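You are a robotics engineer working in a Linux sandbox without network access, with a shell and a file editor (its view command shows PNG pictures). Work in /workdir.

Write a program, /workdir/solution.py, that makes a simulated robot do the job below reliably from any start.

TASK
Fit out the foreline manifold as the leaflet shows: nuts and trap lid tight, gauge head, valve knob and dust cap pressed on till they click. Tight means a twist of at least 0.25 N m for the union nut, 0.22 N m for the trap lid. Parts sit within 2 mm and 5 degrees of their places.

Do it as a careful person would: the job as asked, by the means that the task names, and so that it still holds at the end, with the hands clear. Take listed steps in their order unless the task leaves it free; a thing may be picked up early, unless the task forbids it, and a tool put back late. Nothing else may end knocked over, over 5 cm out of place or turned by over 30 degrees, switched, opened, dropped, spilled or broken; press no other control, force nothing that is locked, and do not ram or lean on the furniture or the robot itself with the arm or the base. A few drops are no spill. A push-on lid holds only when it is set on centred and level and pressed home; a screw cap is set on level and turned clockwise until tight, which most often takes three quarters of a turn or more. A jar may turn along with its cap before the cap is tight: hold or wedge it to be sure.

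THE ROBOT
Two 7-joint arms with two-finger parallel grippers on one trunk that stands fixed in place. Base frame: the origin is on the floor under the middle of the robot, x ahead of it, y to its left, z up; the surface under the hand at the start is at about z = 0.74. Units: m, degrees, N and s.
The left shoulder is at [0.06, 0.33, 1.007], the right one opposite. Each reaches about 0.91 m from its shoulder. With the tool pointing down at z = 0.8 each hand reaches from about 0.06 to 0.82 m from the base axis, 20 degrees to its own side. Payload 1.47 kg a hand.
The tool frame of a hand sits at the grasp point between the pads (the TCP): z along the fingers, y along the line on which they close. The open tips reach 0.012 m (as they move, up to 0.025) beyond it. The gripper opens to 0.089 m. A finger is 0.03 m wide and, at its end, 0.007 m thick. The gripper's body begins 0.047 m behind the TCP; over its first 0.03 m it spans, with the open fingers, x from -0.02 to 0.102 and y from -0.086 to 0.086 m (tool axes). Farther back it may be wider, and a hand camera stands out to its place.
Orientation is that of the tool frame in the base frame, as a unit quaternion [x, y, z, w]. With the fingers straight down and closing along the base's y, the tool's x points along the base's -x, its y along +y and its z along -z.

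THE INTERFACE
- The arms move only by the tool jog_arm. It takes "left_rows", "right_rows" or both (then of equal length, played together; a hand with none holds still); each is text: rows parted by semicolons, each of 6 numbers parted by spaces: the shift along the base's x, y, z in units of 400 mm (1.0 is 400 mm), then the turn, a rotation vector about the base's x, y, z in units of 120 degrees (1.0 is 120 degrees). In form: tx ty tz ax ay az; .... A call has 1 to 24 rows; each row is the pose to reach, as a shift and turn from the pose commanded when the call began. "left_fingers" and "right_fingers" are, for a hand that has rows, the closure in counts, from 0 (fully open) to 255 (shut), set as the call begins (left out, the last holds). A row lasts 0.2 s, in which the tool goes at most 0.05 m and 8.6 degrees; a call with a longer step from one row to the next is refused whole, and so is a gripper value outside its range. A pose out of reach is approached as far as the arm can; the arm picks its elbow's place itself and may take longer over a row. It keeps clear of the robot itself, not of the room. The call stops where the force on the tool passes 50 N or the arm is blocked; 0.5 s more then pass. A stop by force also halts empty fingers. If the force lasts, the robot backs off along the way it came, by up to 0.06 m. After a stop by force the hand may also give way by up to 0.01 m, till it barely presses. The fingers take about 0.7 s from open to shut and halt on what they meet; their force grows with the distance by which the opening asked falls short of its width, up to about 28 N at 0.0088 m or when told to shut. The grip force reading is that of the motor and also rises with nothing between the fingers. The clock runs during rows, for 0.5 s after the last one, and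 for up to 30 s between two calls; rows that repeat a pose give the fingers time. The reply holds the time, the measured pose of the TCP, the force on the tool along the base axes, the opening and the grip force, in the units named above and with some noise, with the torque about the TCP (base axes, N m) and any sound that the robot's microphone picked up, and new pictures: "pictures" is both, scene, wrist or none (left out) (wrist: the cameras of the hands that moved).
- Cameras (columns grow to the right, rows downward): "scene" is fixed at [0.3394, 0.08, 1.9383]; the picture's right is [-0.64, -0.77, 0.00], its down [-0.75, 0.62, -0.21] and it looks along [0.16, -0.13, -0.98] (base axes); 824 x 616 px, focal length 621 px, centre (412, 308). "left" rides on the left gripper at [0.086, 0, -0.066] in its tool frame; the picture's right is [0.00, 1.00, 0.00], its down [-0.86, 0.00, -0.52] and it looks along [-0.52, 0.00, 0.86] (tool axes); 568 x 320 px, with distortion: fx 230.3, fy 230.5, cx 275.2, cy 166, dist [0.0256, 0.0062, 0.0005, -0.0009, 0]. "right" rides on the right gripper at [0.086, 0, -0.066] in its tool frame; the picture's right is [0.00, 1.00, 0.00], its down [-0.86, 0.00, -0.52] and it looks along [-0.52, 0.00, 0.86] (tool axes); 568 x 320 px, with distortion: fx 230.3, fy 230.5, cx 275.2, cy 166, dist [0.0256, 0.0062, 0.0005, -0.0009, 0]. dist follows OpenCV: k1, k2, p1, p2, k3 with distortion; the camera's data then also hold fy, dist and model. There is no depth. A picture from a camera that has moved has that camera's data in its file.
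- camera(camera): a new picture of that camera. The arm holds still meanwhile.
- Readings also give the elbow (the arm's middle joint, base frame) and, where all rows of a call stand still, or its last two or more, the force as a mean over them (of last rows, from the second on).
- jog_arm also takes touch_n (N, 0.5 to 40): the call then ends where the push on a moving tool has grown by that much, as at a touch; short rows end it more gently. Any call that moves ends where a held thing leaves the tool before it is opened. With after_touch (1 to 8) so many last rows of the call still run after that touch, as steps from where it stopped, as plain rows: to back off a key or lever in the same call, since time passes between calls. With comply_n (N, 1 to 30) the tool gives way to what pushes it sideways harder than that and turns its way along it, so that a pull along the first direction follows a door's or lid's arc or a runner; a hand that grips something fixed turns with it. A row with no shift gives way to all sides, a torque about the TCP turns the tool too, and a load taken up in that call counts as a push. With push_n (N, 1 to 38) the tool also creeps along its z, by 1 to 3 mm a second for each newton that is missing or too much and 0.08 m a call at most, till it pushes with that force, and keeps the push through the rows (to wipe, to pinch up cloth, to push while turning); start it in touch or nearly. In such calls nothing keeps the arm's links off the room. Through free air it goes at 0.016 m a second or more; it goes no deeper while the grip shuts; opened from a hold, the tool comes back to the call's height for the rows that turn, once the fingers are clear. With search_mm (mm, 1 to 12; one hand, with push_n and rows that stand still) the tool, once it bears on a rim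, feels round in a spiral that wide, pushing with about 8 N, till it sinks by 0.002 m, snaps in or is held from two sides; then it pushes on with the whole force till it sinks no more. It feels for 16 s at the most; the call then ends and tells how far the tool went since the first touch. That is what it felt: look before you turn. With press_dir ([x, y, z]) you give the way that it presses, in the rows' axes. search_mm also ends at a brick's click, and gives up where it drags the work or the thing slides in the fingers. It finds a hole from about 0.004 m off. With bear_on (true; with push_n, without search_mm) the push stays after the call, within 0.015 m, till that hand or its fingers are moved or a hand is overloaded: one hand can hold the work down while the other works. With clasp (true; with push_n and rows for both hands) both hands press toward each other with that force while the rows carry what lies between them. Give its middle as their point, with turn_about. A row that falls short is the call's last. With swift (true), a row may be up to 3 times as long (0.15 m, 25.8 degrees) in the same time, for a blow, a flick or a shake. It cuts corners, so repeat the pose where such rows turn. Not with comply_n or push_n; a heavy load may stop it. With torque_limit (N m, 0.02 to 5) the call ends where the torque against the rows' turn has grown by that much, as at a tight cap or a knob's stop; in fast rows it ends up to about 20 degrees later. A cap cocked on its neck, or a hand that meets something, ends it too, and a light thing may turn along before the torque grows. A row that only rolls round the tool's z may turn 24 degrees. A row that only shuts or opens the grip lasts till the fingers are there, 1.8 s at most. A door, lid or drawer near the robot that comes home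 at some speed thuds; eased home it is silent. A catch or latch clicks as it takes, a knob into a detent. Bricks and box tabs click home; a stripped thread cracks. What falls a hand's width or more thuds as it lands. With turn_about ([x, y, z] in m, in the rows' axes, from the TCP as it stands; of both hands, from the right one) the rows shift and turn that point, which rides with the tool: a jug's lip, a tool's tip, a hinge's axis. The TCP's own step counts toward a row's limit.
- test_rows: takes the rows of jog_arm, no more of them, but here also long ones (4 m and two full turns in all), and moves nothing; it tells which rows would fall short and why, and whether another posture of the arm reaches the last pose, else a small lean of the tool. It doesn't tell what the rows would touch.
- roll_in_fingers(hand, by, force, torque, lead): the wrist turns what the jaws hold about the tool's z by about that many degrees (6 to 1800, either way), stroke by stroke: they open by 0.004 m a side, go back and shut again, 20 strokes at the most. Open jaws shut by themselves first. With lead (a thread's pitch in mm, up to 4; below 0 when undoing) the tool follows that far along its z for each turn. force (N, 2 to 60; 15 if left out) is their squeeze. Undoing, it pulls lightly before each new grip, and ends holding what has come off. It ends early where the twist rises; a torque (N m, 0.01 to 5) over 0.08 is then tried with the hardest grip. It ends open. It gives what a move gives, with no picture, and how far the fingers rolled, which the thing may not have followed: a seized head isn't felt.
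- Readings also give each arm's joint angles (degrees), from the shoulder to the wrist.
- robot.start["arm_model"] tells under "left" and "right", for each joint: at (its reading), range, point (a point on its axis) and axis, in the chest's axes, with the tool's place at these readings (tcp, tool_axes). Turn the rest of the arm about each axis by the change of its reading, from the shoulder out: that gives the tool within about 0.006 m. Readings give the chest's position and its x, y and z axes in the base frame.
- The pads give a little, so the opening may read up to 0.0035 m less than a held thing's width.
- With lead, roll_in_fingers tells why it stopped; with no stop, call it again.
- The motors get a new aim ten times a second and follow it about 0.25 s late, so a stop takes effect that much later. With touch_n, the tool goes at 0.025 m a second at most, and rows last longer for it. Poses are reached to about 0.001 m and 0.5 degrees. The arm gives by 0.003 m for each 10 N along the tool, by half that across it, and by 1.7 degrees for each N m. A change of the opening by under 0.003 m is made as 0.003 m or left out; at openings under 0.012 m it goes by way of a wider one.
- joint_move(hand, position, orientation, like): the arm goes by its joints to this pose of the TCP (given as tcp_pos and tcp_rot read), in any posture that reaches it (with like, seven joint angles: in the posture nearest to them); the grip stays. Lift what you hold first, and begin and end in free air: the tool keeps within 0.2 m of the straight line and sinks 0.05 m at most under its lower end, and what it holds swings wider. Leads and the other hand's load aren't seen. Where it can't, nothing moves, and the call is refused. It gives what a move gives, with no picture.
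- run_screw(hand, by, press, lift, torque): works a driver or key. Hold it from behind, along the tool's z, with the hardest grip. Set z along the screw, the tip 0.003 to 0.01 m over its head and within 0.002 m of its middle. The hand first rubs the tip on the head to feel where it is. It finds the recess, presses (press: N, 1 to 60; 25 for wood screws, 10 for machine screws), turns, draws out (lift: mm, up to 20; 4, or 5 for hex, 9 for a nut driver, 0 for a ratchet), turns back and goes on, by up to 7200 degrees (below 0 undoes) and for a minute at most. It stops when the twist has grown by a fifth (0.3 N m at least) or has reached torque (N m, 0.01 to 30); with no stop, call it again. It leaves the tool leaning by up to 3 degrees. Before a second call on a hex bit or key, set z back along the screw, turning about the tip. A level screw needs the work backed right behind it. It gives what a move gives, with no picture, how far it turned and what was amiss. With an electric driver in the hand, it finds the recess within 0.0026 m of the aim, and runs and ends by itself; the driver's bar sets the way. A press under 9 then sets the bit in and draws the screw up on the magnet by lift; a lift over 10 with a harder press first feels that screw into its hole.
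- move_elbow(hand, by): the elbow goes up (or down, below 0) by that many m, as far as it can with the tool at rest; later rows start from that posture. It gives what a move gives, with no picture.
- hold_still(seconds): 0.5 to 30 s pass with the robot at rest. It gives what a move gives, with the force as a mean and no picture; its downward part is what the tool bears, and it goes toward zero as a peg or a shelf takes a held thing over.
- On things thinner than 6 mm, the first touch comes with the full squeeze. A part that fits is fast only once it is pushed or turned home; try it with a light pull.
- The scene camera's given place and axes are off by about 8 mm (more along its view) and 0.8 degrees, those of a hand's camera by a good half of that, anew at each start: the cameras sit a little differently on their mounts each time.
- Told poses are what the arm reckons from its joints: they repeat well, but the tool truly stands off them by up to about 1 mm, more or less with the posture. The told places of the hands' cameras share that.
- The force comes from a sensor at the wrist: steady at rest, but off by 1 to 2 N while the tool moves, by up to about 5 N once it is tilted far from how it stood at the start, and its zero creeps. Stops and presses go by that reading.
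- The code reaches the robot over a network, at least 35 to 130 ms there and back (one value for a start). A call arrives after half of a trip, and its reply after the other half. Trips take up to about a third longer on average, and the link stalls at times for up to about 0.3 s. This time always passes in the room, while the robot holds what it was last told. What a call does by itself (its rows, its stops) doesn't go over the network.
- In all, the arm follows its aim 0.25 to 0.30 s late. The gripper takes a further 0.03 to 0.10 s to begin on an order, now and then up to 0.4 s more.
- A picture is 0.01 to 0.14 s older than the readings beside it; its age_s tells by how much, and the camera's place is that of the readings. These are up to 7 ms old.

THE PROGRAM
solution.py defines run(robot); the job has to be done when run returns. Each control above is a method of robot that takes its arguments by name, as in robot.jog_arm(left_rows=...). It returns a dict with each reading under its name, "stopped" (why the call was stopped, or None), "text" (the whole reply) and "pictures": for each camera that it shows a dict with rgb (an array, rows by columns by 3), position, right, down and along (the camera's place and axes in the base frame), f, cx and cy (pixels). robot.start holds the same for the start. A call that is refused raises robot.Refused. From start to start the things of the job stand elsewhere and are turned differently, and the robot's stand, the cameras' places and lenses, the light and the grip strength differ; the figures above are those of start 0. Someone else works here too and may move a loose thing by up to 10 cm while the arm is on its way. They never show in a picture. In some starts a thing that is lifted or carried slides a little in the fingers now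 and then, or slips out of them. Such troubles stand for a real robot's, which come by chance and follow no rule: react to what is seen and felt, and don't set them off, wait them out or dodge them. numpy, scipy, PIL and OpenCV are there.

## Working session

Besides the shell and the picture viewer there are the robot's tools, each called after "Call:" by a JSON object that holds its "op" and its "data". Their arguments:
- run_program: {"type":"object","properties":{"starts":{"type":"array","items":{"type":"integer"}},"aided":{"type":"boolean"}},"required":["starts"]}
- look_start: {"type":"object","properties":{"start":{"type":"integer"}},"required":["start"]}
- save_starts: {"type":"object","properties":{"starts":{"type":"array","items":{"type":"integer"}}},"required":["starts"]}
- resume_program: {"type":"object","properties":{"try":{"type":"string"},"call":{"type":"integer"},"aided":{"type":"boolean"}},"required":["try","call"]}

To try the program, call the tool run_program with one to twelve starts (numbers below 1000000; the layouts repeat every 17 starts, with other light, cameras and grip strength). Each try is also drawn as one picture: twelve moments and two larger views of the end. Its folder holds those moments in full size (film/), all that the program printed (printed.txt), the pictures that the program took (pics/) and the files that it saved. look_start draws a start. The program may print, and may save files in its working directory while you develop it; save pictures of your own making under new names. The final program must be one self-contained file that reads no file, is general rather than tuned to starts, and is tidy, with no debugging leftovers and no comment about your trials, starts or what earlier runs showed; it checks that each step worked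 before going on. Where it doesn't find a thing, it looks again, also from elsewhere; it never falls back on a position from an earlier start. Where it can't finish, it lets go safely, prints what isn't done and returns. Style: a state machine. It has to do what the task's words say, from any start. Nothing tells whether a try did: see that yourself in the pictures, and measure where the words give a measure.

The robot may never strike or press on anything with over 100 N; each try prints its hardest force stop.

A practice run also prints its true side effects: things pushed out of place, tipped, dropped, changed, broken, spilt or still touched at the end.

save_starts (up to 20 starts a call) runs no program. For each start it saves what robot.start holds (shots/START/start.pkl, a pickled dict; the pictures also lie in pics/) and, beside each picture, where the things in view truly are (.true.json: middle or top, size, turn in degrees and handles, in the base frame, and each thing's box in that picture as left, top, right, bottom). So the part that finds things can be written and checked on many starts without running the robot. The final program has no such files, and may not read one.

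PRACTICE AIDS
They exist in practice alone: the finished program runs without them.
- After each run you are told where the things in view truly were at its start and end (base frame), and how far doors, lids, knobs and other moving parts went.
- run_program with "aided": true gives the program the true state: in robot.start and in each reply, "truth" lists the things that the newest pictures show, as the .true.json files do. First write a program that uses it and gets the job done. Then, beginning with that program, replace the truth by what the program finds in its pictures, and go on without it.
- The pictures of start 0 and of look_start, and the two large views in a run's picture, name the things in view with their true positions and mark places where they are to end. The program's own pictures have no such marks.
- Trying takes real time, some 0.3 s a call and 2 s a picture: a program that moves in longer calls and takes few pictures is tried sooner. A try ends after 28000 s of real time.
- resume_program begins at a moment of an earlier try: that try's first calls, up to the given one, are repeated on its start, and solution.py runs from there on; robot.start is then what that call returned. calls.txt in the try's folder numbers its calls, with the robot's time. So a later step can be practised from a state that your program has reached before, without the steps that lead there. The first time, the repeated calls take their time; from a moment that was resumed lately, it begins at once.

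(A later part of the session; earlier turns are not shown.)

```bash
cd /workdir/dev; sed -n 1,420p src/g_job.py
```

```text
# ---------------------------------------------------------------- the job

@dataclass(frozen=True)
class Fit:
    """Heights of a part's bottom over the rim of its port, and how it is made fast.

    It meets its mate at `entry` if it is off centre. It is on once it has passed `on`, comes to
    rest at `seat` and ends at `home`. The finger tips feel its top when they are open by `span`;
    if they get deeper than its top by more than `slack`, it is not there.
    """
    entry: float
    on: float
    seat: float
    home: float
    span: float = 0.0
    slack: float = 3 * MM
    torque: float = 0.0
    clicks: bool = False
    snug: bool = False

    @property
    def pressed(self):
        return self.clicks or self.snug

    def is_on(self, depth):
        return self.home - 2.5 * MM < depth < self.on


def fit(*heights, **fastening):
    return Fit(*np.multiply(heights, MM), **fastening)


FITS = {
    "drying cartridge": fit(0, -8, -8, -34, snug=True),
    "small ring": fit(0, -1.4, -3, -3), "large ring": fit(0, -1.4, -3, -3, 28),
    "gauge tube": fit(8, 5.9, 5, 5), "valve housing": fit(8, 5.9, 5, 5),
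    "blanking stopper": fit(8, 5.9, 5, 5), "hose nozzle": fit(8, 5.9, 5, 5),
    "union nut": fit(0.3, -0.9, -2.5, -9, 34, 2.2, torque=0.25),
    "trap lid": fit(0.3, -0.9, -2.5, -9, torque=0.22),
    "gauge head": fit(56.5, 55, 54, 47, clicks=True),
    "valve knob": fit(50.7, 46.5, 43.3, 41.8, clicks=True),
    "dust cap": fit(56, 48, 37, 35.6, 0, 1.2, clicks=True),
}
LEAFLET_STEPS = (
    (2, "drying cartridge", "trap"),
    (3, "large ring", "trap"), *((3, "small ring", port) for port in SMALL_PORTS),
    (4, "gauge tube", "gauge"), (4, "valve housing", "vent"),
    (4, "blanking stopper", "spare"), (4, "hose nozzle", "pump"),
    (5, "trap lid", "trap"), *((5, "union nut", port) for port in SMALL_PORTS),
    (6, "gauge head", "gauge"), (6, "valve knob", "vent"), (6, "dust cap", "pump"),
)
TILTS = tuple(range(0, 66, 5))
PITCH = 2.2 * MM
TRIES = 30


@dataclass(eq=False)
class Task:
    """One part for one port. Its body is the part once it is on; `fast` is screwed or pressed home."""
    step: int
    kind: str
    port: str
    body: Body = None
    fast: bool = False
    done: bool = False
    tries: int = 0
    misfits: int = 0

    def __str__(self):
        return f"{self.kind} on the {self.port} port"


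class Job:
    """The state machine. Each state is a method that returns the next one, or None at the end."""

    def __init__(self, robot):
        readings = dict(robot.start)
        self.robot = robot
        self.arms = [Arm(robot, side, readings) for side in ("right", "left")]
        self.tasks = [Task(*entry) for entry in LEAFLET_STEPS]
        self.manifold = self.leaflet = self.first_scene = None
        self.scene_marks, self.scene_correction = [], np.zeros(6)
        self.loose, self.footprint = [], []
        self.upset, self.lookouts = set(), {}
        self.spurned, self.barred, self.refuted = [], [], []
        self.stems = {}
        self.arm, self.task, self.grip = None, self.tasks[0], None
        self.level, self.relay, self.misfit = BENCH, False, False

    def run(self, first=None):
        state = self.find_work
        state = first or state  #dev
        while state and self.task.tries <= TRIES:
            dev("STATE", state.__name__, self.task, self.arm and self.arm.side)  #dev
            try:
                state = state()
            except (Trouble, self.robot.Refused) as trouble:
                print(f"setback: {trouble}")
                state = self.recover(trouble)
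        self.finish()

    # ------------------------------------------------------------ what is known

    @property
    def open_tasks(self):
        return [task for task in self.tasks if not task.done]

    def on_port(self, task, depth):
        socket = self.manifold.socket(task.port)
        return Body(task.kind, socket.base + UP * (socket.shape.height + depth))

    def built(self, finished=False):
        """The ports with what is on them now, or with what will be on them in the end."""
        return ([self.manifold.socket(port) for port in PORTS]
                + [task.body or self.on_port(task, FITS[task.kind].home)
                   for task in self.tasks if task.body or finished])

    def stack_top(self, port):
        return max([self.manifold.socket(port).top]
                   + [task.body.top for task in self.tasks if task.port == port and task.body])

    def doubt_port(self, port):
        """Has the last part on a port examined again, unless it is fast."""
        for task in [task for task in self.tasks if task.port == port and task.body][-1:]:
            task.done = task.done and task.fast

    def work_area(self):
        """The edges of the part of the bench that is known to hold only things of the job."""
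        corners = [self.manifold.at(x, y, 0) for x in (-0.1, 0.1) for y in (-0.21, 0.21)]
        corners += self.footprint + [s.body.foot for s in self.loose if s.worth > 1.05]
        return ConvexHull(np.array(corners)[:, :2]).equations

    def loose_but(self, body):
        return [s for s in self.loose if body is None or apart(s.body.middle, body.middle) > 0.012]

    def terrain(self, without=None, finished=False):
        loose = [s.body for s in self.loose_but(without)]
        return Terrain(self.manifold, self.leaflet, self.work_area(), self.built(finished) + loose)

    def in_zone(self, points):
        local = (points - self.manifold.origin) @ level_axes(self.manifold.angle)
        return (np.abs(local[..., 0] - 0.01) < 0.34) & (np.abs(local[..., 1]) < 0.56)

    def scene(self):
        """A picture of the scene with the arms out of its way."""
        eye = np.array(self.robot.start["pictures"]["scene"]["position"])
        floor = disc_grid(np.array([0.5, 0.0, BENCH]), 0.35, 0.03)
        for arm in self.arms:
            self.park(arm)
        hidden = {arm: np.any([block.hides(floor, eye) for block in arm.blocks()], 0).mean()
                  for arm in self.arms}
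        dev("HIDDEN", list(hidden.values()))  #dev
        if max(hidden.values()) > 0.25:
            self.park(max(hidden, key=hidden.get), -55)
        picture = self.robot.camera(camera="scene")["pictures"]["scene"]
        return View(picture, self.scene_correction, [block for arm in self.arms for block in arm.blocks()])

    def survey(self, view, middle, radius, extra=()):
        """Brings the list of loose parts up to date within a circle; returns what the view shows there."""
        blocks = self.manifold.blocks() + self.leaflet.blocks()
        bench = Bench(view, self.in_zone, blocks + [box_round(body) for body in [*self.built(), *extra]])
        places = disc_grid(np.append(middle[:2], BENCH), radius, 4 * MM)
        places = places[self.in_zone(places) & view.inside(view.project(places))]
        within = [s for s in self.loose if apart(s.body.middle, middle) < radius - 0.01]
        known = [s.body for s in within if view.pixel_size(s.body.middle) < CLOSE_PIXEL]
        shown = [s for s in within if bench.share_shown(s.body) > 0.8]
        seen = bench.parts(places, dict.fromkeys(task.kind for task in self.tasks if not task.body),
                           self.upset, known)
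        seen = [s for s in seen if not any(alike(s.body, body) for body in self.refuted)]
        dev("SEEN", [(s.body.kind, s.body.foot[:2].round(4).tolist(), round(s.body.lean), round(s.colours, 2), round(s.edges, 2), round(s.share, 2)) for s in seen])  #dev
        better = [new for new in seen if not any(touching(new.body, old.body) and new.share < min(0.8, old.share)
                                                 for old in self.loose)]
        gone = [old for old in shown if not any(touching(new.body, old.body) for new in seen)]
        self.loose = better + [old for old in self.loose
                               if old not in gone and not any(touching(new.body, old.body) for new in better)]
        return seen

    def wanted(self, kind):
        return [task for task in self.tasks if task.kind == kind and not task.body]

    def sightings(self, kind):
        """The likeliest loose parts of a kind, no more than are still wanted."""
        found = sorted((s for s in self.loose if s.body.kind == kind), key=lambda s: -s.worth)
        return [s.body for s in found[:len(self.wanted(kind))]]

    def lose(self, body):
        """Forgets where a part was, and has it sought from there outward."""
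        self.loose = self.loose_but(body)
        self.lookouts[body.kind] = ([(body.middle, twist) for twist in (0, 130, -130)]
                                    + self.round_of_lookouts(body.middle))

    def round_of_lookouts(self, first):
        """Spots to look at with a twist of the hand for each; None stands for the scene camera."""
        spots = [self.manifold.at(x, y, 0) for x in (-0.16, 0.05) for y in np.linspace(-0.4, 0.4, 5)]
        twist = (20, 130, -70, -130, 70)[self.task.tries % 5]
        return [None] + [(spot, twist) for spot in sorted(spots, key=lambda spot: apart(spot, first))]

    # ------------------------------------------------------------ moves that several states use

    def park(self, arm, outward=55):
        aim = outward * np.sign(arm.shoulder[1])
        spot = arm.shoulder + np.append(0.27 * heading(aim), 0.07)
        if np.linalg.norm(arm.position - spot) > 0.02:
            if self.leaflet and not arm.parked:
                cross_over(arm, arm.lofty(arm.pose), self.terrain())
            arm.jump(Pose(spot, aim + np.clip(arm.wrist_angle, -90, 90)))
        arm.parked = True

    def use(self, arm):
        for other in self.arms:
            if other is not arm:
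                self.park(other)
        self.arm = arm

    def port_yaw(self, point):
        """The yaw at a port: the fingers close across the manifold, clear of the next ports."""
        twists = wrap(self.manifold.angle + np.array([90, -90]) - self.arm.aim(point))
        costs = np.abs(twists) + 1000 * (np.abs(twists) > 135) + np.abs(twists - self.arm.wrist_angle)
        return self.arm.aim(point) + twists[costs.argmin()]

    def serves(self, arm, port):
        """Whether an arm works at a port: with ease, or because the other one is no nearer."""
        stretches = {one: one.stretch(Pose(self.manifold.at(0, PORTS[port], 0.17), 0.0)) for one in self.arms}
        return stretches[arm] < max(0.615, min(stretches.values()) + 0.004)

    def servers(self, port):
        return [arm for arm in self.arms if port in arm.rims]

    # ------------------------------------------------------------ states: finding the work

    def find_work(self):
        views = [self.scene()]
        manifold, contrast = find_manifold(views[0])
        lookouts = [(arm, y, twist) for twist in (140, -100) for y in (0.1, 0.35) for arm in self.arms]
        while contrast < 0.9 and lookouts:
            arm, y, twist = lookouts.pop(0)
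            self.use(arm)
            arm.parked = False
            arm.jump(arm.within_reach(np.array([0.5, y * np.sign(arm.shoulder[1]), BENCH + 0.32]), twist))
            views.append(arm.look())
            manifold, contrast = max((manifold, contrast), find_manifold(views[-1]), key=lambda pair: pair[1])
        if contrast < 0.6:
            print("the manifold is not to be seen")
            return None
        self.manifold, self.leaflet = manifold, find_leaflet(views, manifold)
        dev("MANIFOLD", manifold, contrast, self.leaflet)  #dev
        self.first_scene, self.scene_marks = views[0], bore_marks(views[0], manifold, 4 * MM)
        return self.calibrate

    def calibrate(self):
        """Learns how each camera sits, and where each hand finds the rims of its ports."""
        for arm in sorted(self.arms, key=lambda arm: apart(arm.shoulder, self.manifold.origin)):
            if not arm.rims and any(self.serves(arm, port) for port in PORTS):
                self.calibrate_arm(arm)
        for port in PORTS:
            if not self.servers(port):
                print(f"no hand reaches the {port} port")
                return None
        self.scene_correction = adjust(self.scene_marks, self.manifold, (0.007, 0.008), [1e-5] * 4)[0]
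        self.first_scene.correct(self.scene_correction)
        self.leaflet = find_leaflet([self.first_scene], self.manifold)
        dev("LEAFLET", self.leaflet, self.scene_correction)  #dev
        self.survey(self.first_scene, self.manifold.origin, 0.66)
        self.footprint = [s.body.foot for s in self.loose if s.worth > 1.05]
        return self.choose

    def calibrate_arm(self, arm):
        self.use(arm)
        nearest = min(SMALL_PORTS, key=lambda port: apart(self.manifold.socket(port).base, arm.shoulder))
        anchor = self.manifold.at(0, np.clip(PORTS[nearest], -0.1, 0.02), 0.19 + 0.02 * (self.task.tries % 3))
        doubt, views, marks = (0.004, 0.006), [], []
        for twist in np.array([110, 0, -110]) * (1 if arm.wrist_angle > 0 else -1):
            travel(arm, arm.within_reach(anchor, twist), self.terrain(), 0.085)
            views.append(arm.look())
            guess, contrast = find_manifold(views[-1], self.manifold)
            if contrast > 0.45:
                marks += bore_marks(views[-1], guess, 5 * MM)
        correction, placed, miss = adjust(marks, self.manifold, doubt, (0.02, 0.02, 0.001, 1.5))
        dev("CAL1", arm.side, len(marks), miss, correction, placed)  #dev
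        if len(marks) < 4 or miss > 1:
            raise Trouble(f"the {arm.side} camera does not show the ports clearly")
        self.manifold = Manifold(np.append(placed.origin[:2], BENCH), placed.angle)
        felt = {port: self.feel_port(port) for port in PORTS if self.serves(arm, port)}
        rise = np.mean([height - self.manifold.socket(port).top for port, (_, height) in felt.items()])
        placed = Manifold(self.manifold.origin + UP * rise, placed.angle)
        views += [view for pair, _ in felt.values() for view in pair]
        for search in (5 * MM, 2.5 * MM, 2.5 * MM):
            for view in views:
                view.correct(correction)
            marks = [mark for view in views for mark in bore_marks(view, placed, search)]
            correction, placed, miss = adjust(marks, placed, doubt, (0.005, 0.005, 0.0001, 0.5))
        for port, (pair, height) in felt.items():
            socket = placed.socket(port)
            fits = [fit_edges(view, socket, LEVEL * 2 * MM, 2 * MM) for view in pair]
            clear = min(quality for _, quality in fits) > 0.25
            middle = np.mean([body.base for body, _ in fits], 0) if clear else socket.base
            arm.rims[port] = np.append(middle[:2], height)
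            dev("PORT", port, arm.rims[port], [(((b.base - socket.base)[:2] * 1e3).round(2).tolist(), round(q, 2)) for b, q in fits])  #dev
        dev("CAL2", arm.side, len(marks), miss, correction, placed)  #dev
        arm.correction = correction
        self.manifold = Manifold(np.append(placed.origin[:2], BENCH), placed.angle)

    def feel_port(self, port):
        """Views of a port from two opposite sides, whose errors cancel, and the felt height of its rim."""
        arm, socket = self.arm, self.manifold.socket(port)
        top, opening = np.append(socket.base[:2], socket.top), 2 * socket.shape.radius - 0.013
        pose = Pose(top + UP * 0.06, arm.aim(top) + (90 if arm.wrist_angle > 0 else -90))
        travel(arm, pose, self.terrain(), 0.07)
        views = [arm.look()]
        arm.roll(-2 * arm.twist(pose))
        views.append(arm.look())
        touch = Pose(top + UP * tip_reach(opening), arm.pose.yaw)
        arm.go(touch.shifted(UP * 0.008), 0.015, opening=opening)
        if not arm.feel_down(touch, 4 * MM):
            raise Trouble(f"the rim of the {port} port is not where it seemed")
        return views, arm.position[2] - tip_reach(arm.opening)

    # ------------------------------------------------------------ states: choosing and finding a part

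    def onward_grips(self, task, body, terrain):
        """The grips that bring a part on: straight to its port, or toward upright if it is upset."""
        if body.upright:
            return [grip for arm in self.servers(task.port) for grip in grips(arm, body, terrain, [0])]
        return [grip for arm in self.arms for grip in turning_grips(arm, body, terrain)]

    def price(self, grip):
        failures = sum(arm is grip.arm and apart(pose.position, grip.pose.position) < 0.03
                       and abs(wrap(pose.yaw - grip.pose.yaw)) < 35 for arm, pose in self.spurned)
        return grip.cost + 3 * (grip.arm is not self.arm) + 30 * (not grip.arm.rims) + 12 * failures

    def relays(self, task, body):
        """Options of price, task, grip and whether the part is set down on the bench again."""
        terrain = self.terrain(body)
        return [(self.price(grip) + 15, task, grip, True)
                for arm in self.arms for grip in grips(arm, body, terrain, TILTS)]

    def step_options(self, tasks):
        """The options for the parts of one step, as far as the first task that has a good one."""
        options = []
        for task in tasks:
            for body in self.sightings(task.kind):
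                way = 10 * apart(body.middle, self.manifold.socket(task.port).base)
                found = [(self.price(grip), task, grip, not body.upright)
                         for grip in self.onward_grips(task, body, self.terrain(body))]
                if not any(option[0] < 18 for option in found):
                    found += self.relays(task, body)
                options += [(price + way, *rest) for price, *rest in found]
            if any(option[0] < 12 for option in options):
                break
        return options

    def early_options(self):
        """The options for fetching a part that the fitted manifold would shut in."""
        for task in self.open_tasks:
            for body in self.sightings(task.kind) * (task.tries < 2):
                terrain = self.terrain(body, finished=True)
                if not any(grip.clearance > 7 * MM
                           for arm in self.arms for grip in grips(arm, body, terrain, TILTS)):
                    options = self.relays(task, body)
                    if options:
                        return options
        return []

    def clearing_options(self, body):
        """The options for moving away the parts that stand next to one."""
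        return [option for task in self.open_tasks for other in self.sightings(task.kind)
                if 0 < apart(other.middle, body.middle) < 0.085 for option in self.relays(task, other)]

    def choose(self):
        """Picks the next part of the leaflet's present step, and the hand and grip for it."""
        checkpoint(self)  #dev
        if not self.open_tasks:
            return None
        for self.task in self.open_tasks:
            if self.task.body:
                return self.examine
        tasks = [task for task in self.open_tasks if task.step == self.open_tasks[0].step]
        for self.task in tasks:
            if len(self.sightings(self.task.kind)) < len(self.wanted(self.task.kind)):
                return self.search
        body = self.sightings(self.task.kind)[0]
        before_fittings = tasks[0].step == 4 and len(tasks) == len(SMALL_PORTS)
        options = ((before_fittings and self.early_options()) or self.step_options(tasks)
                   or self.clearing_options(body))
        if not options:
            self.lose(body)
            raise Trouble(f"no hand can get at the {body.kind}")
        _, self.task, self.grip, self.relay = min(options, key=lambda option: option[0])
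        self.task.tries += 1
        dev("CHOSE", self.task, self.grip.arm.side, self.grip.body.foot.round(4), "lean %.0f yaw %.0f tilt %.0f clr %.1f cost %.1f" % (self.grip.body.lean, self.grip.pose.yaw, self.grip.pose.tilt, self.grip.clearance * 1e3, self.grip.cost), "relay" * self.relay, self.grip.later_tilt)  #dev
        return self.approach

    def search(self):
        """Looks for a missing part from the next lookout."""
        kind, origin = self.task.kind, self.manifold.origin
        lookouts = self.lookouts.setdefault(kind, self.round_of_lookouts(origin))
        if not lookouts:
            del self.lookouts[kind]
            self.upset.add(kind)
            self.refuted.clear()
            self.task.tries += 3
            self.task.body = self.on_port(self.task, FITS[kind].seat)
            raise Trouble(f"the {kind} is not to be seen")
        lookout = lookouts.pop(0)
        if lookout is None:
            self.survey(self.scene(), origin, 0.66)
        else:
            spot, twist = np.append(lookout[0][:2], BENCH + 0.19), lookout[1]
            self.use(min(self.arms, key=lambda arm: apart(arm.shoulder, spot) + (not arm.rims)
                         + 0.15 * (arm is not self.arm)))
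            travel(self.arm, self.arm.within_reach(spot, twist), self.terrain(), 0.085)
            self.survey(self.arm.look(), spot, 0.22)
        return self.choose

    def approach(self):
        """Looks at the part from just above it, since it may have been moved."""
        grip, arm, old = self.grip, self.grip.arm, self.grip.body
        self.use(arm)
```

```bash
cd /workdir/dev; sed -n 420,830p src/g_job.py
```

```text
        self.use(arm)
        for pose in viewpoints(grip, self.terrain()):
            travel(arm, pose, self.terrain(), grip.opening)
            seen = [s.body for s in self.survey(arm.look(), old.middle, 0.13)
                    if s.body.kind == old.kind and apart(s.body.middle, old.middle) < 0.02]
            if seen or not any(s.body is old for s in self.loose):
                break
        if not seen:
            self.lose(old)
            self.refuted.append(old)
            raise Trouble(f"the {old.kind} is not where it was seen")
        body, yaw = seen[0], grip.pose.yaw
        if body.lying:
            yaw += wrap(2 * (bearing(body.axis) - yaw)) / 2
        self.grip = (body.axis @ old.axis > 0.9 and abs(body.lean - old.lean) < 5
                     and try_grip(arm, body, self.terrain(body), yaw, grip.pose.tilt, grip.later_tilt))
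        dev("AGAIN", ((body.middle - old.middle) * 1e3).round(1), self.grip and round(self.grip.clearance * 1e3, 1))  #dev
        if self.grip and self.grip.clearance > 0.6 * min(grip.clearance, 0.01):
            return self.take
        self.loose = self.loose_but(body) + [Sighting(body, 1.0, 0.5, 1.0)]
        return self.choose

    # ------------------------------------------------------------ states: taking and carrying

    def shut_on(self, body, width):
        """Grips a part, which the fingers centre between them."""
        arm = self.arm
        opening = arm.opening
        arm.set_fingers(0.0)
        reached = arm.opening
        if abs(reached - width) > 2.5 * MM:
            arm.set_fingers(opening)
            raise Trouble(f"the fingers shut to {reached / MM:.0f} mm on the {body.kind}")
        closing = arm.axes[:, 1]
        arm.take_up(body.moved(closing * ((arm.position - body.middle) @ closing)))

    def take(self):
        """Feels the bench beside the part and grips the part at a known height over it."""
        grip, arm, rise = self.grip, self.arm, 0.0
        self.spurned.append((arm, grip.pose))
        travel(arm, grip.above, self.terrain(), grip.opening)
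        self.lose(grip.body)
        lowest = grip.pose.at_height(BENCH + tip_drop(arm.opening, grip.pose.tilt))
        if arm.feel_down(lowest, 3 * MM) if grip.low_down else arm.slide(grip.pose, 5 * MM, touch_n=4):
            rise = arm.position[2] - lowest.position[2]
            if rise > 3.3 * MM:
                raise Trouble(f"a finger met something over the {grip.body.kind}")
        dev("LEVEL", round(BENCH + rise, 4), arm.read("wrist_force"), (arm.position - grip.pose.position).round(4))  #dev
        arm.go(grip.pose.shifted(UP * rise), 0.015)
        self.shut_on(grip.body.moved(UP * rise), grip.width)
        dev("HELD", grip.body.kind, "w %.4f" % arm.opening, (arm.load.base * 1e3).round(1))  #dev
        sabotage(self)  #dev
        self.spurned.pop()
        self.level, self.misfit = BENCH + rise, False
        return self.set_down if self.relay else self.carry

    def over_port(self, height, offset=(0.0, 0.0), yaw=None):
        """The pose that holds the part's bottom at this height over its port's rim."""
        arm = self.arm
        offset = np.add(offset, self.stems.get(self.task.port, 0.0))
        pose = Pose(arm.rims[self.task.port] + [*offset, height], arm.pose.yaw if yaw is None else yaw)
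        return pose.shifted(-pose.axes @ arm.load.base)

    def carry(self):
        rim = self.arm.rims[self.task.port]
        clear = self.stack_top(self.task.port) - rim[2] + 0.02
        travel(self.arm, self.over_port(clear, yaw=self.port_yaw(rim)), self.terrain())
        return self.seat

    def roomy_spots(self, radius):
        """Spots of the work area with room for a part, the handiest first."""
        area, spots = self.work_area(), disc_grid(self.manifold.origin, 0.5, 0.018)
        spots = spots[(spots[:, :2] @ area[:, :2].T + area[:, 2]).max(1) < -0.025]
        local = (spots - self.manifold.origin) @ level_axes(self.manifold.angle)
        room = np.linalg.norm(np.maximum(np.abs(local[:, :2]) - [0.05, 0.22], 0), axis=1)
        for body in [s.body for s in self.loose] + self.barred:
            room = np.minimum(room, np.linalg.norm((spots - body.middle)[:, :2], axis=1) - body.spread)
        costs = (0.5 / room.clip(MM, 0.085) + 6 * np.linalg.norm(spots - self.arm.position, axis=1)
                 + 20 * (local[:, 0] > 0.02))
        return [spots[k] for k in np.argsort(costs) if room[k] > radius + 0.012]

    def free_pose(self):
        """A pose for setting the held part down, if may be where it can be brought on."""
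        arm, grip = self.arm, self.grip
        now, later, spots = self.terrain(), self.terrain(finished=True), self.roomy_spots(grip.body.spread)
        demands = ((9 * MM, later), (3 * MM, now), (3 * MM, None))
        for tilt, (least, terrain) in itertools.product((grip.later_tilt, grip.pose.tilt), demands):
            for spot in spots:
                for pose in landings(arm, spot, tilt, grip.opening, now, least):
                    body = settled(pose.holding(arm.load))
                    if terrain is None or any(onward.clearance > least
                                              for onward in self.onward_grips(self.task, body, terrain)):
                        return pose
                    if not body.lying:
                        break
        raise Trouble(f"there is no room to set the {arm.load.kind} down")

    def set_down(self):
        """Sets the held part on a spot that it has seen to be free, to be taken afresh."""
        arm, opening, pose = self.arm, self.grip.opening, self.free_pose()
        place = settled(pose.holding(arm.load))
        self.barred.append(place)
        travel(arm, pose.shifted(UP * HOVER), self.terrain())
        if pose.tilt < 50:
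            self.survey(arm.look(), place.middle, 0.11, [arm.held, arm.held.moved(-UP * 0.012)])
            if self.terrain().clearance(pose.carry(skin_of(opening, arm.load))) < 2 * MM:
                raise Trouble("something stands where the bench seemed free")
        touched = arm.feel_down(pose, 4 * MM)
        dev("DOWN", touched, arm.held.foot.round(4), round(arm.held.lean), round(pose.tilt), round(arm.twist(pose)), arm.read("joint angles"))  #dev
        if not touched or arm.held.foot[2] > BENCH + 0.018:
            arm.go(pose.shifted(UP * HOVER))
            raise Trouble("the bench is not free there")
        if self.misfit and arm.held.foot[2] < self.level + 1.2 * MM:
            self.note_misfit()
        self.misfit = False
        self.barred.pop()
        self.refuted.clear()
        self.loose.append(Sighting(settled(arm.held), 1.0, 0.7, 1.0))
        arm.let_go(opening)
        arm.go(pose.shifted(UP * HOVER), 0.02)
        return self.choose

    # ------------------------------------------------------------ states: fitting a part

    def depth(self):
        return float(self.arm.held.base[2] - self.arm.rims[self.task.port][2])

    def lower(self, offset):
        """Lowers the part, aiming afresh on the way, until it meets something."""
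        way, above = FITS[self.task.kind], FITS[self.task.kind].entry + 2.5 * MM
        heights = np.linspace(self.depth(), above, int(abs(self.depth() - above) / 0.02) + 3)[1:]
        stages = [(height, 4 * MM) for height in heights]
        if way.entry - way.seat > 0.012:
            stages += [(way.entry - 3 * MM, MM), (way.seat + 2 * MM, 2.5 * MM)]
        for height, pace in stages + [(way.seat - 4 * MM, MM)]:
            if self.arm.slide(self.over_port(height, offset), pace, touch_n=3.5 if pace == MM else 4):
                return

    def goes_on(self, offset):
        """Tries to set the part on at an offset.

        Only over a mate that is clamped does the hand feel round for the way in: it would drag a loose one.
        """
        arm, way = self.arm, FITS[self.task.kind]
        self.lower(offset)
        dev("SEAT", self.task.kind, (offset * 1e3).round(1), "depth %.1f" % (self.depth() * 1e3), ((arm.held.base - arm.rims[self.task.port])[:2] * 1e3).round(2))  #dev
        if way.pressed and way.on <= self.depth() < way.entry + 0.015:
            if way.snug:
                arm.push(self.over_port(way.home, offset), 17)
            else:
                outcome = arm.send([STILL] * 2, push_n=12, search_mm=3)
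                dev("FELT", "depth %.1f" % (self.depth() * 1e3), ((arm.held.base - arm.rims[self.task.port])[:2] * 1e3).round(2), outcome)  #dev
                return "sank" in (outcome or "") or arm.clicked
        return way.is_on(self.depth())

    def seat(self):
        """Sets the part on. One that stops too high has mostly slid in the fingers, and is taken afresh.

        If it had not slid, it is tried a little to each side the next time.
        """
        arm, task, way = self.arm, self.task, FITS[self.task.kind]
        arm.clicked, offsets = False, [np.zeros(3)]
        if task.misfits and not way.clicks:
            offsets += list(circle(0.9 * MM, 4) if task.misfits % 2 else circle(1.6 * MM, 6))
        for offset in offsets:
            if self.goes_on(offset[:2]):
                task.body = self.on_port(task, min(self.depth(), way.entry) if way.pressed else way.seat)
                self.upset.discard(task.kind)
                arm.let_go(HOLDS[task.kind].width + 0.011)
                return self.screw if way.torque else self.press if way.pressed else self.check
            if not way.on <= self.depth() < way.entry + 2 * MM or way.clicks:
                break
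            arm.go(self.over_port(way.entry + 4 * MM, offset[:2]), 5 * MM)
        self.misfit = True
        raise Trouble(f"the {task} does not go on")

    def twist_felt(self, zero):
        return float(self.arm.read("wrist_torque")[2] - zero)

    def screw(self):
        """Turns the nut or lid down stroke by stroke, and then by small steps to well over its torque."""
        arm, task, way, hold = self.arm, self.task, FITS[self.task.kind], HOLDS[self.task.kind]
        rim = arm.rims[task.port]
        ahead = (task.body.base[2] - self.on_port(task, way.home).base[2]) / PITCH * 360
        while ahead > -1100:
            arm.set_fingers(hold.width + 0.011)
            arm.roll(150 - arm.wrist_angle)
            height = way.home + max(ahead, 0) / 360 * PITCH + hold.low + tip_reach(hold.width)
            arm.go(Pose(rim + UP * height, arm.pose.yaw))
            zero = self.twist_felt(0.0)
            arm.set_fingers(0.0)
            if abs(arm.opening - hold.width) > 2.5 * MM:
                arm.set_fingers(hold.width + 0.011)
                raise Trouble(f"the {task} is not square in the fingers")
            start = arm.wrist_angle
            while arm.wrist_angle > -140:
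                free = ahead - (start - arm.wrist_angle) - 100
                pace = 10.0 if free > 10 else 2.0
                angle = min(arm.wrist_angle + 150, 16 * pace, max(free, 32))
                stopped = arm.roll(-angle, pace, angle / 360 * PITCH, torque_limit=0.15)
                dev("TURN", round(ahead - start + arm.wrist_angle), arm.read("wrist_torque"), arm.read("wrist_force"), bool(stopped))  #dev
                if stopped and self.tighten(zero):
                    dev("TIGHT", round(ahead - start + arm.wrist_angle))  #dev
                    arm.set_fingers(hold.width + 0.011)
                    task.body, task.fast = self.on_port(task, way.home), True
                    return self.check
            ahead -= start - arm.wrist_angle
        arm.set_fingers(hold.width + 0.011)
        raise Trouble(f"the {task} does not come tight")

    def tighten(self, zero):
        """Turns on by small steps; returns whether the twist has passed the torque asked for."""
        arm, torque, twists = self.arm, FITS[self.task.kind].torque, []
        while len(twists) < 12 and arm.wrist_angle > -168:
            arm.roll(-2.0, 1.1)
            twists.append(self.twist_felt(zero))
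            dev("NUDGE", round(arm.wrist_angle, 1), round(twists[-1], 2), arm.read("wrist_force"))  #dev
            if twists[-1] > 1.45 * torque:
                return True
            if len(twists) >= 5 and max(twists[-3:]) < 0.08:
                break
        return len(twists) >= 4 and min(twists[-4:]) > 1.15 * torque

    def tips_on(self, depth):
        """The pose in which the finger tips touch the top of the part when its bottom is at this depth."""
        kind, rim = self.task.kind, self.arm.rims[self.task.port]
        height = depth + SHAPES[kind].height + tip_reach(FITS[kind].span)
        return Pose(rim + [*np.add((0, 0), self.stems.get(self.task.port, 0.0)), height], self.port_yaw(rim))

    def feel_top(self):
        """The depth at which the finger tips find the part, or None if it is not on its port."""
        arm, task, way = self.arm, self.task, FITS[self.task.kind]
        thought = task.body.base[2] - self.on_port(task, 0.0).base[2]
        above = self.tips_on(max(way.entry, thought) + 0.012)
        if apart(arm.position, above.position) > 0.012:
            travel(arm, above, self.terrain())
        else:
            arm.go(replace(above, yaw=arm.pose.yaw), 0.015)
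            arm.roll(arm.twist(above) - arm.wrist_angle)
        arm.set_fingers(way.span)
        touched = arm.feel_down(self.tips_on(thought), thought - way.home + way.slack + 3 * MM)
        depth = arm.position[2] - self.tips_on(0.0).position[2]
        dev("TOP", task.kind, touched, "depth %.1f" % (depth * 1e3))  #dev
        return depth if touched and depth > way.home - way.slack else None

    def press(self):
        """Presses the part home with the shut finger tips, harder and harder until it clicks."""
        arm, task, way = self.arm, self.task, FITS[self.task.kind]
        if self.feel_top() is None:
            raise Trouble(f"the {task} is not under the fingers")
        home = self.tips_on(way.home)

        def enough(force):
            return force > 15 and (arm.clicked if way.clicks else arm.position[2] < home.position[2] + 0.5 * MM)

        short = arm.push(home.shifted(-UP * 4 * MM), 41, enough) - home.position[2]
        dev("PRESSED", task.kind, "depth %.1f" % ((way.home + short) * 1e3), arm.clicked)  #dev
        arm.go(home.shifted(UP * (short + 0.012)), 0.01)
        task.body = self.on_port(task, way.home + max(short, 0.0))
        if short > (2.5 * MM if arm.clicked else 1.2 * MM):
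            raise Trouble(f"the {task} does not go home")
        task.fast = True
        return self.check

    def view_port(self):
        """A view of the task's port from over it, and the things that may hide the part there."""
        arm, task = self.arm, self.task
        rim = arm.rims[task.port]
        over = Pose(np.append(rim[:2], self.stack_top(task.port) + 0.04), arm.pose.yaw)
        if apart(arm.position, rim) > 0.012:
            travel(arm, replace(over, yaw=self.port_yaw(rim)), self.terrain())
        else:
            arm.go(over, 0.02)
        arm.set_fingers(0.07)
        return arm.look(), [body for body in self.built() if body is not task.body
                            and body.top > rim[2] + FITS[task.kind].home]

    def check(self):
        """Looks at the part on its port; where the picture leaves doubt, it is examined."""
        task, rim = self.task, self.arm.rims[self.task.port]
        view, others = self.view_port()
        expected = Body(task.kind, rim + UP * FITS[task.kind].home)
        body, quality = fit_edges(view, expected, np.concatenate([LEVEL * MM, RISE * 0.5 * MM, TIP * 0.04]),
                                  2 * MM, others)
        if task.kind == "union nut":
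            kind = next(other.kind for other in self.tasks if other.port == task.port and other.step == 4)
            stem, clear = fit_edges(view, Body(kind, rim + UP * FITS[kind].home), LEVEL * MM, 2 * MM, [body])
            self.stems[task.port] = (stem.base - rim)[:2].clip(-1.3 * MM, 1.3 * MM) * (clear > 0.3)
            dev("STEM", kind, ((stem.base - rim) * 1e3).round(2), round(clear, 2))  #dev
        dev("CHECK", task.kind, ((body.middle - expected.middle) * 1e3).round(2), "lean %.1f q %.2f" % (body.lean, quality))  #dev
        if quality < 0.3 or body.lean > 3 or np.linalg.norm(body.middle - expected.middle) > 1.8 * MM:
            return self.examine
        return self.tick_off

    def examine(self):
        """Looks whether a doubtful part lies beside its seat; if not, it is gauged by touch."""
        task, way = self.task, FITS[self.task.kind]
        self.use(min(self.servers(task.port), key=lambda arm: arm is not self.arm))
        if task.fast:
            return self.gauge
        (view, others), rim = self.view_port(), self.arm.rims[task.port]
        shifts, freedoms = disc_grid(0, 0.022, MM), np.concatenate([LEVEL * 2 * MM, RISE * MM, TIP * 0.1])
        _, seated = fit_edges(view, Body(task.kind, rim + UP * way.seat), LEVEL * MM, 2 * MM, others)
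        guesses = [Body(task.kind, rim + UP * way.entry).moved(0, turn) for turn in [0 * UP, *circle(0.2, 6)]]
        body, quality = max((fit_edges(view, guess.moved(shifts[view.match_edges(guess, shifts).argmax()]),
                                       freedoms, 0, others) for guess in guesses), key=lambda fit: fit[1])
        dev("ASTRAY", task.kind, ((body.base - rim) * 1e3).round(1), "lean %.1f q %.2f seated %.2f" % (body.lean, quality, seated))  #dev
        if quality < max(0.36, seated + 0.06) or (apart(body.middle, rim) < 4.5 * MM and body.lean < 7):
            return self.gauge
        task.tries += 2
        task.body = Body(task.kind, np.append(body.middle[:2], rim[2] + way.entry))
        return self.take_off

    def gauge(self):
        """Feels how high a doubtful part stands on its port, and goes on by that."""
        task, way = self.task, FITS[self.task.kind]
        self.arm.clicked, depth = False, self.feel_top()
        self.arm.go(self.arm.pose.shifted(UP * 0.012), 0.01)
        if depth is None:
            self.lose(task.body)
            self.upset.add(task.kind)
            task.body, task.fast = None, False
            for port in PORTS:
                self.doubt_port(port)
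            raise Trouble(f"the {task.kind} is not on its port")
        if depth < way.home + 1.4 * MM and task.fast == bool(way.torque or way.pressed):
            return self.tick_off
        task.tries += 2
        task.body = Body(task.kind, self.arm.rims[task.port] + UP * (depth - 0.7 * MM))
        if way.torque and way.is_on(depth):
            return self.screw
        return self.press if way.pressed and depth < way.entry + 0.5 * MM else self.take_off

    def take_off(self):
        """Takes a part that does not sit right off its port again."""
        arm, task, body = self.arm, self.task, self.task.body
        self.grip = Grip(arm, body, grip_pose(body, arm.pose.yaw, 0), HOLDS[task.kind].width,
                         opening=2 * body.shape.radius + 0.014)
        arm.go(self.grip.pose.at_height(arm.position[2]), opening=self.grip.opening)
        arm.set_fingers(self.grip.opening)
        if arm.slide(self.grip.pose, 3 * MM, touch_n=4) and arm.position[2] > self.grip.pose.position[2] + 2 * MM:
            raise Trouble(f"a finger met something beside the {task}")
        self.shut_on(body, self.grip.width)
        task.body, task.fast = None, False
        self.upset.add(task.kind)
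        return self.set_down

    def tick_off(self):
        self.task.done = True
        print(f"done: {self.task}")
        return self.choose

    # ------------------------------------------------------------ setbacks and the end

    def recover(self, trouble):
        """Counts a setback and picks the state that makes it good."""
        self.task.tries += 1
        if not all(self.servers(port) for port in PORTS):
            self.task.tries += 4
            return self.calibrate if self.manifold else self.find_work
        if isinstance(trouble, Dropped):
            self.note_drop(self.arm.held)
            self.arm.load = None
        return self.set_down if self.arm.load else self.choose

    def note_misfit(self):
        """A part that sat well in the fingers did not go on: it may be upside down, or its mate amiss."""
        self.task.misfits += 1
        self.upset.add(self.task.kind)
        if self.task.misfits > 1:
            self.doubt_port(self.task.port)

    def note_drop(self, body):
        """A part that fell may lie any way up, and may have landed on a port or knocked what is on one."""
        self.lose(body)
        self.upset.add(body.kind)
        self.refuted.clear()
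        for port in PORTS:
            distance = apart(self.manifold.socket(port).base, body.middle)
            if port == self.task.port and distance < 0.04 and not self.relay:
                self.task.body = self.on_port(self.task, FITS[body.kind].seat)
            elif distance < 0.07:
                self.doubt_port(port)

    def finish(self):
        for arm in self.arms if self.manifold else ():
            try:
                if arm.load:
                    self.set_down()
                self.park(arm)
            except (Trouble, self.robot.Refused) as trouble:
                print(f"the {arm.side} hand stays where it is: {trouble}")
        for task in self.open_tasks:
            print(f"not done: {task}")
        if not self.open_tasks:
            print("the manifold is fitted out")


def run(robot):
    Job(robot).run()
```

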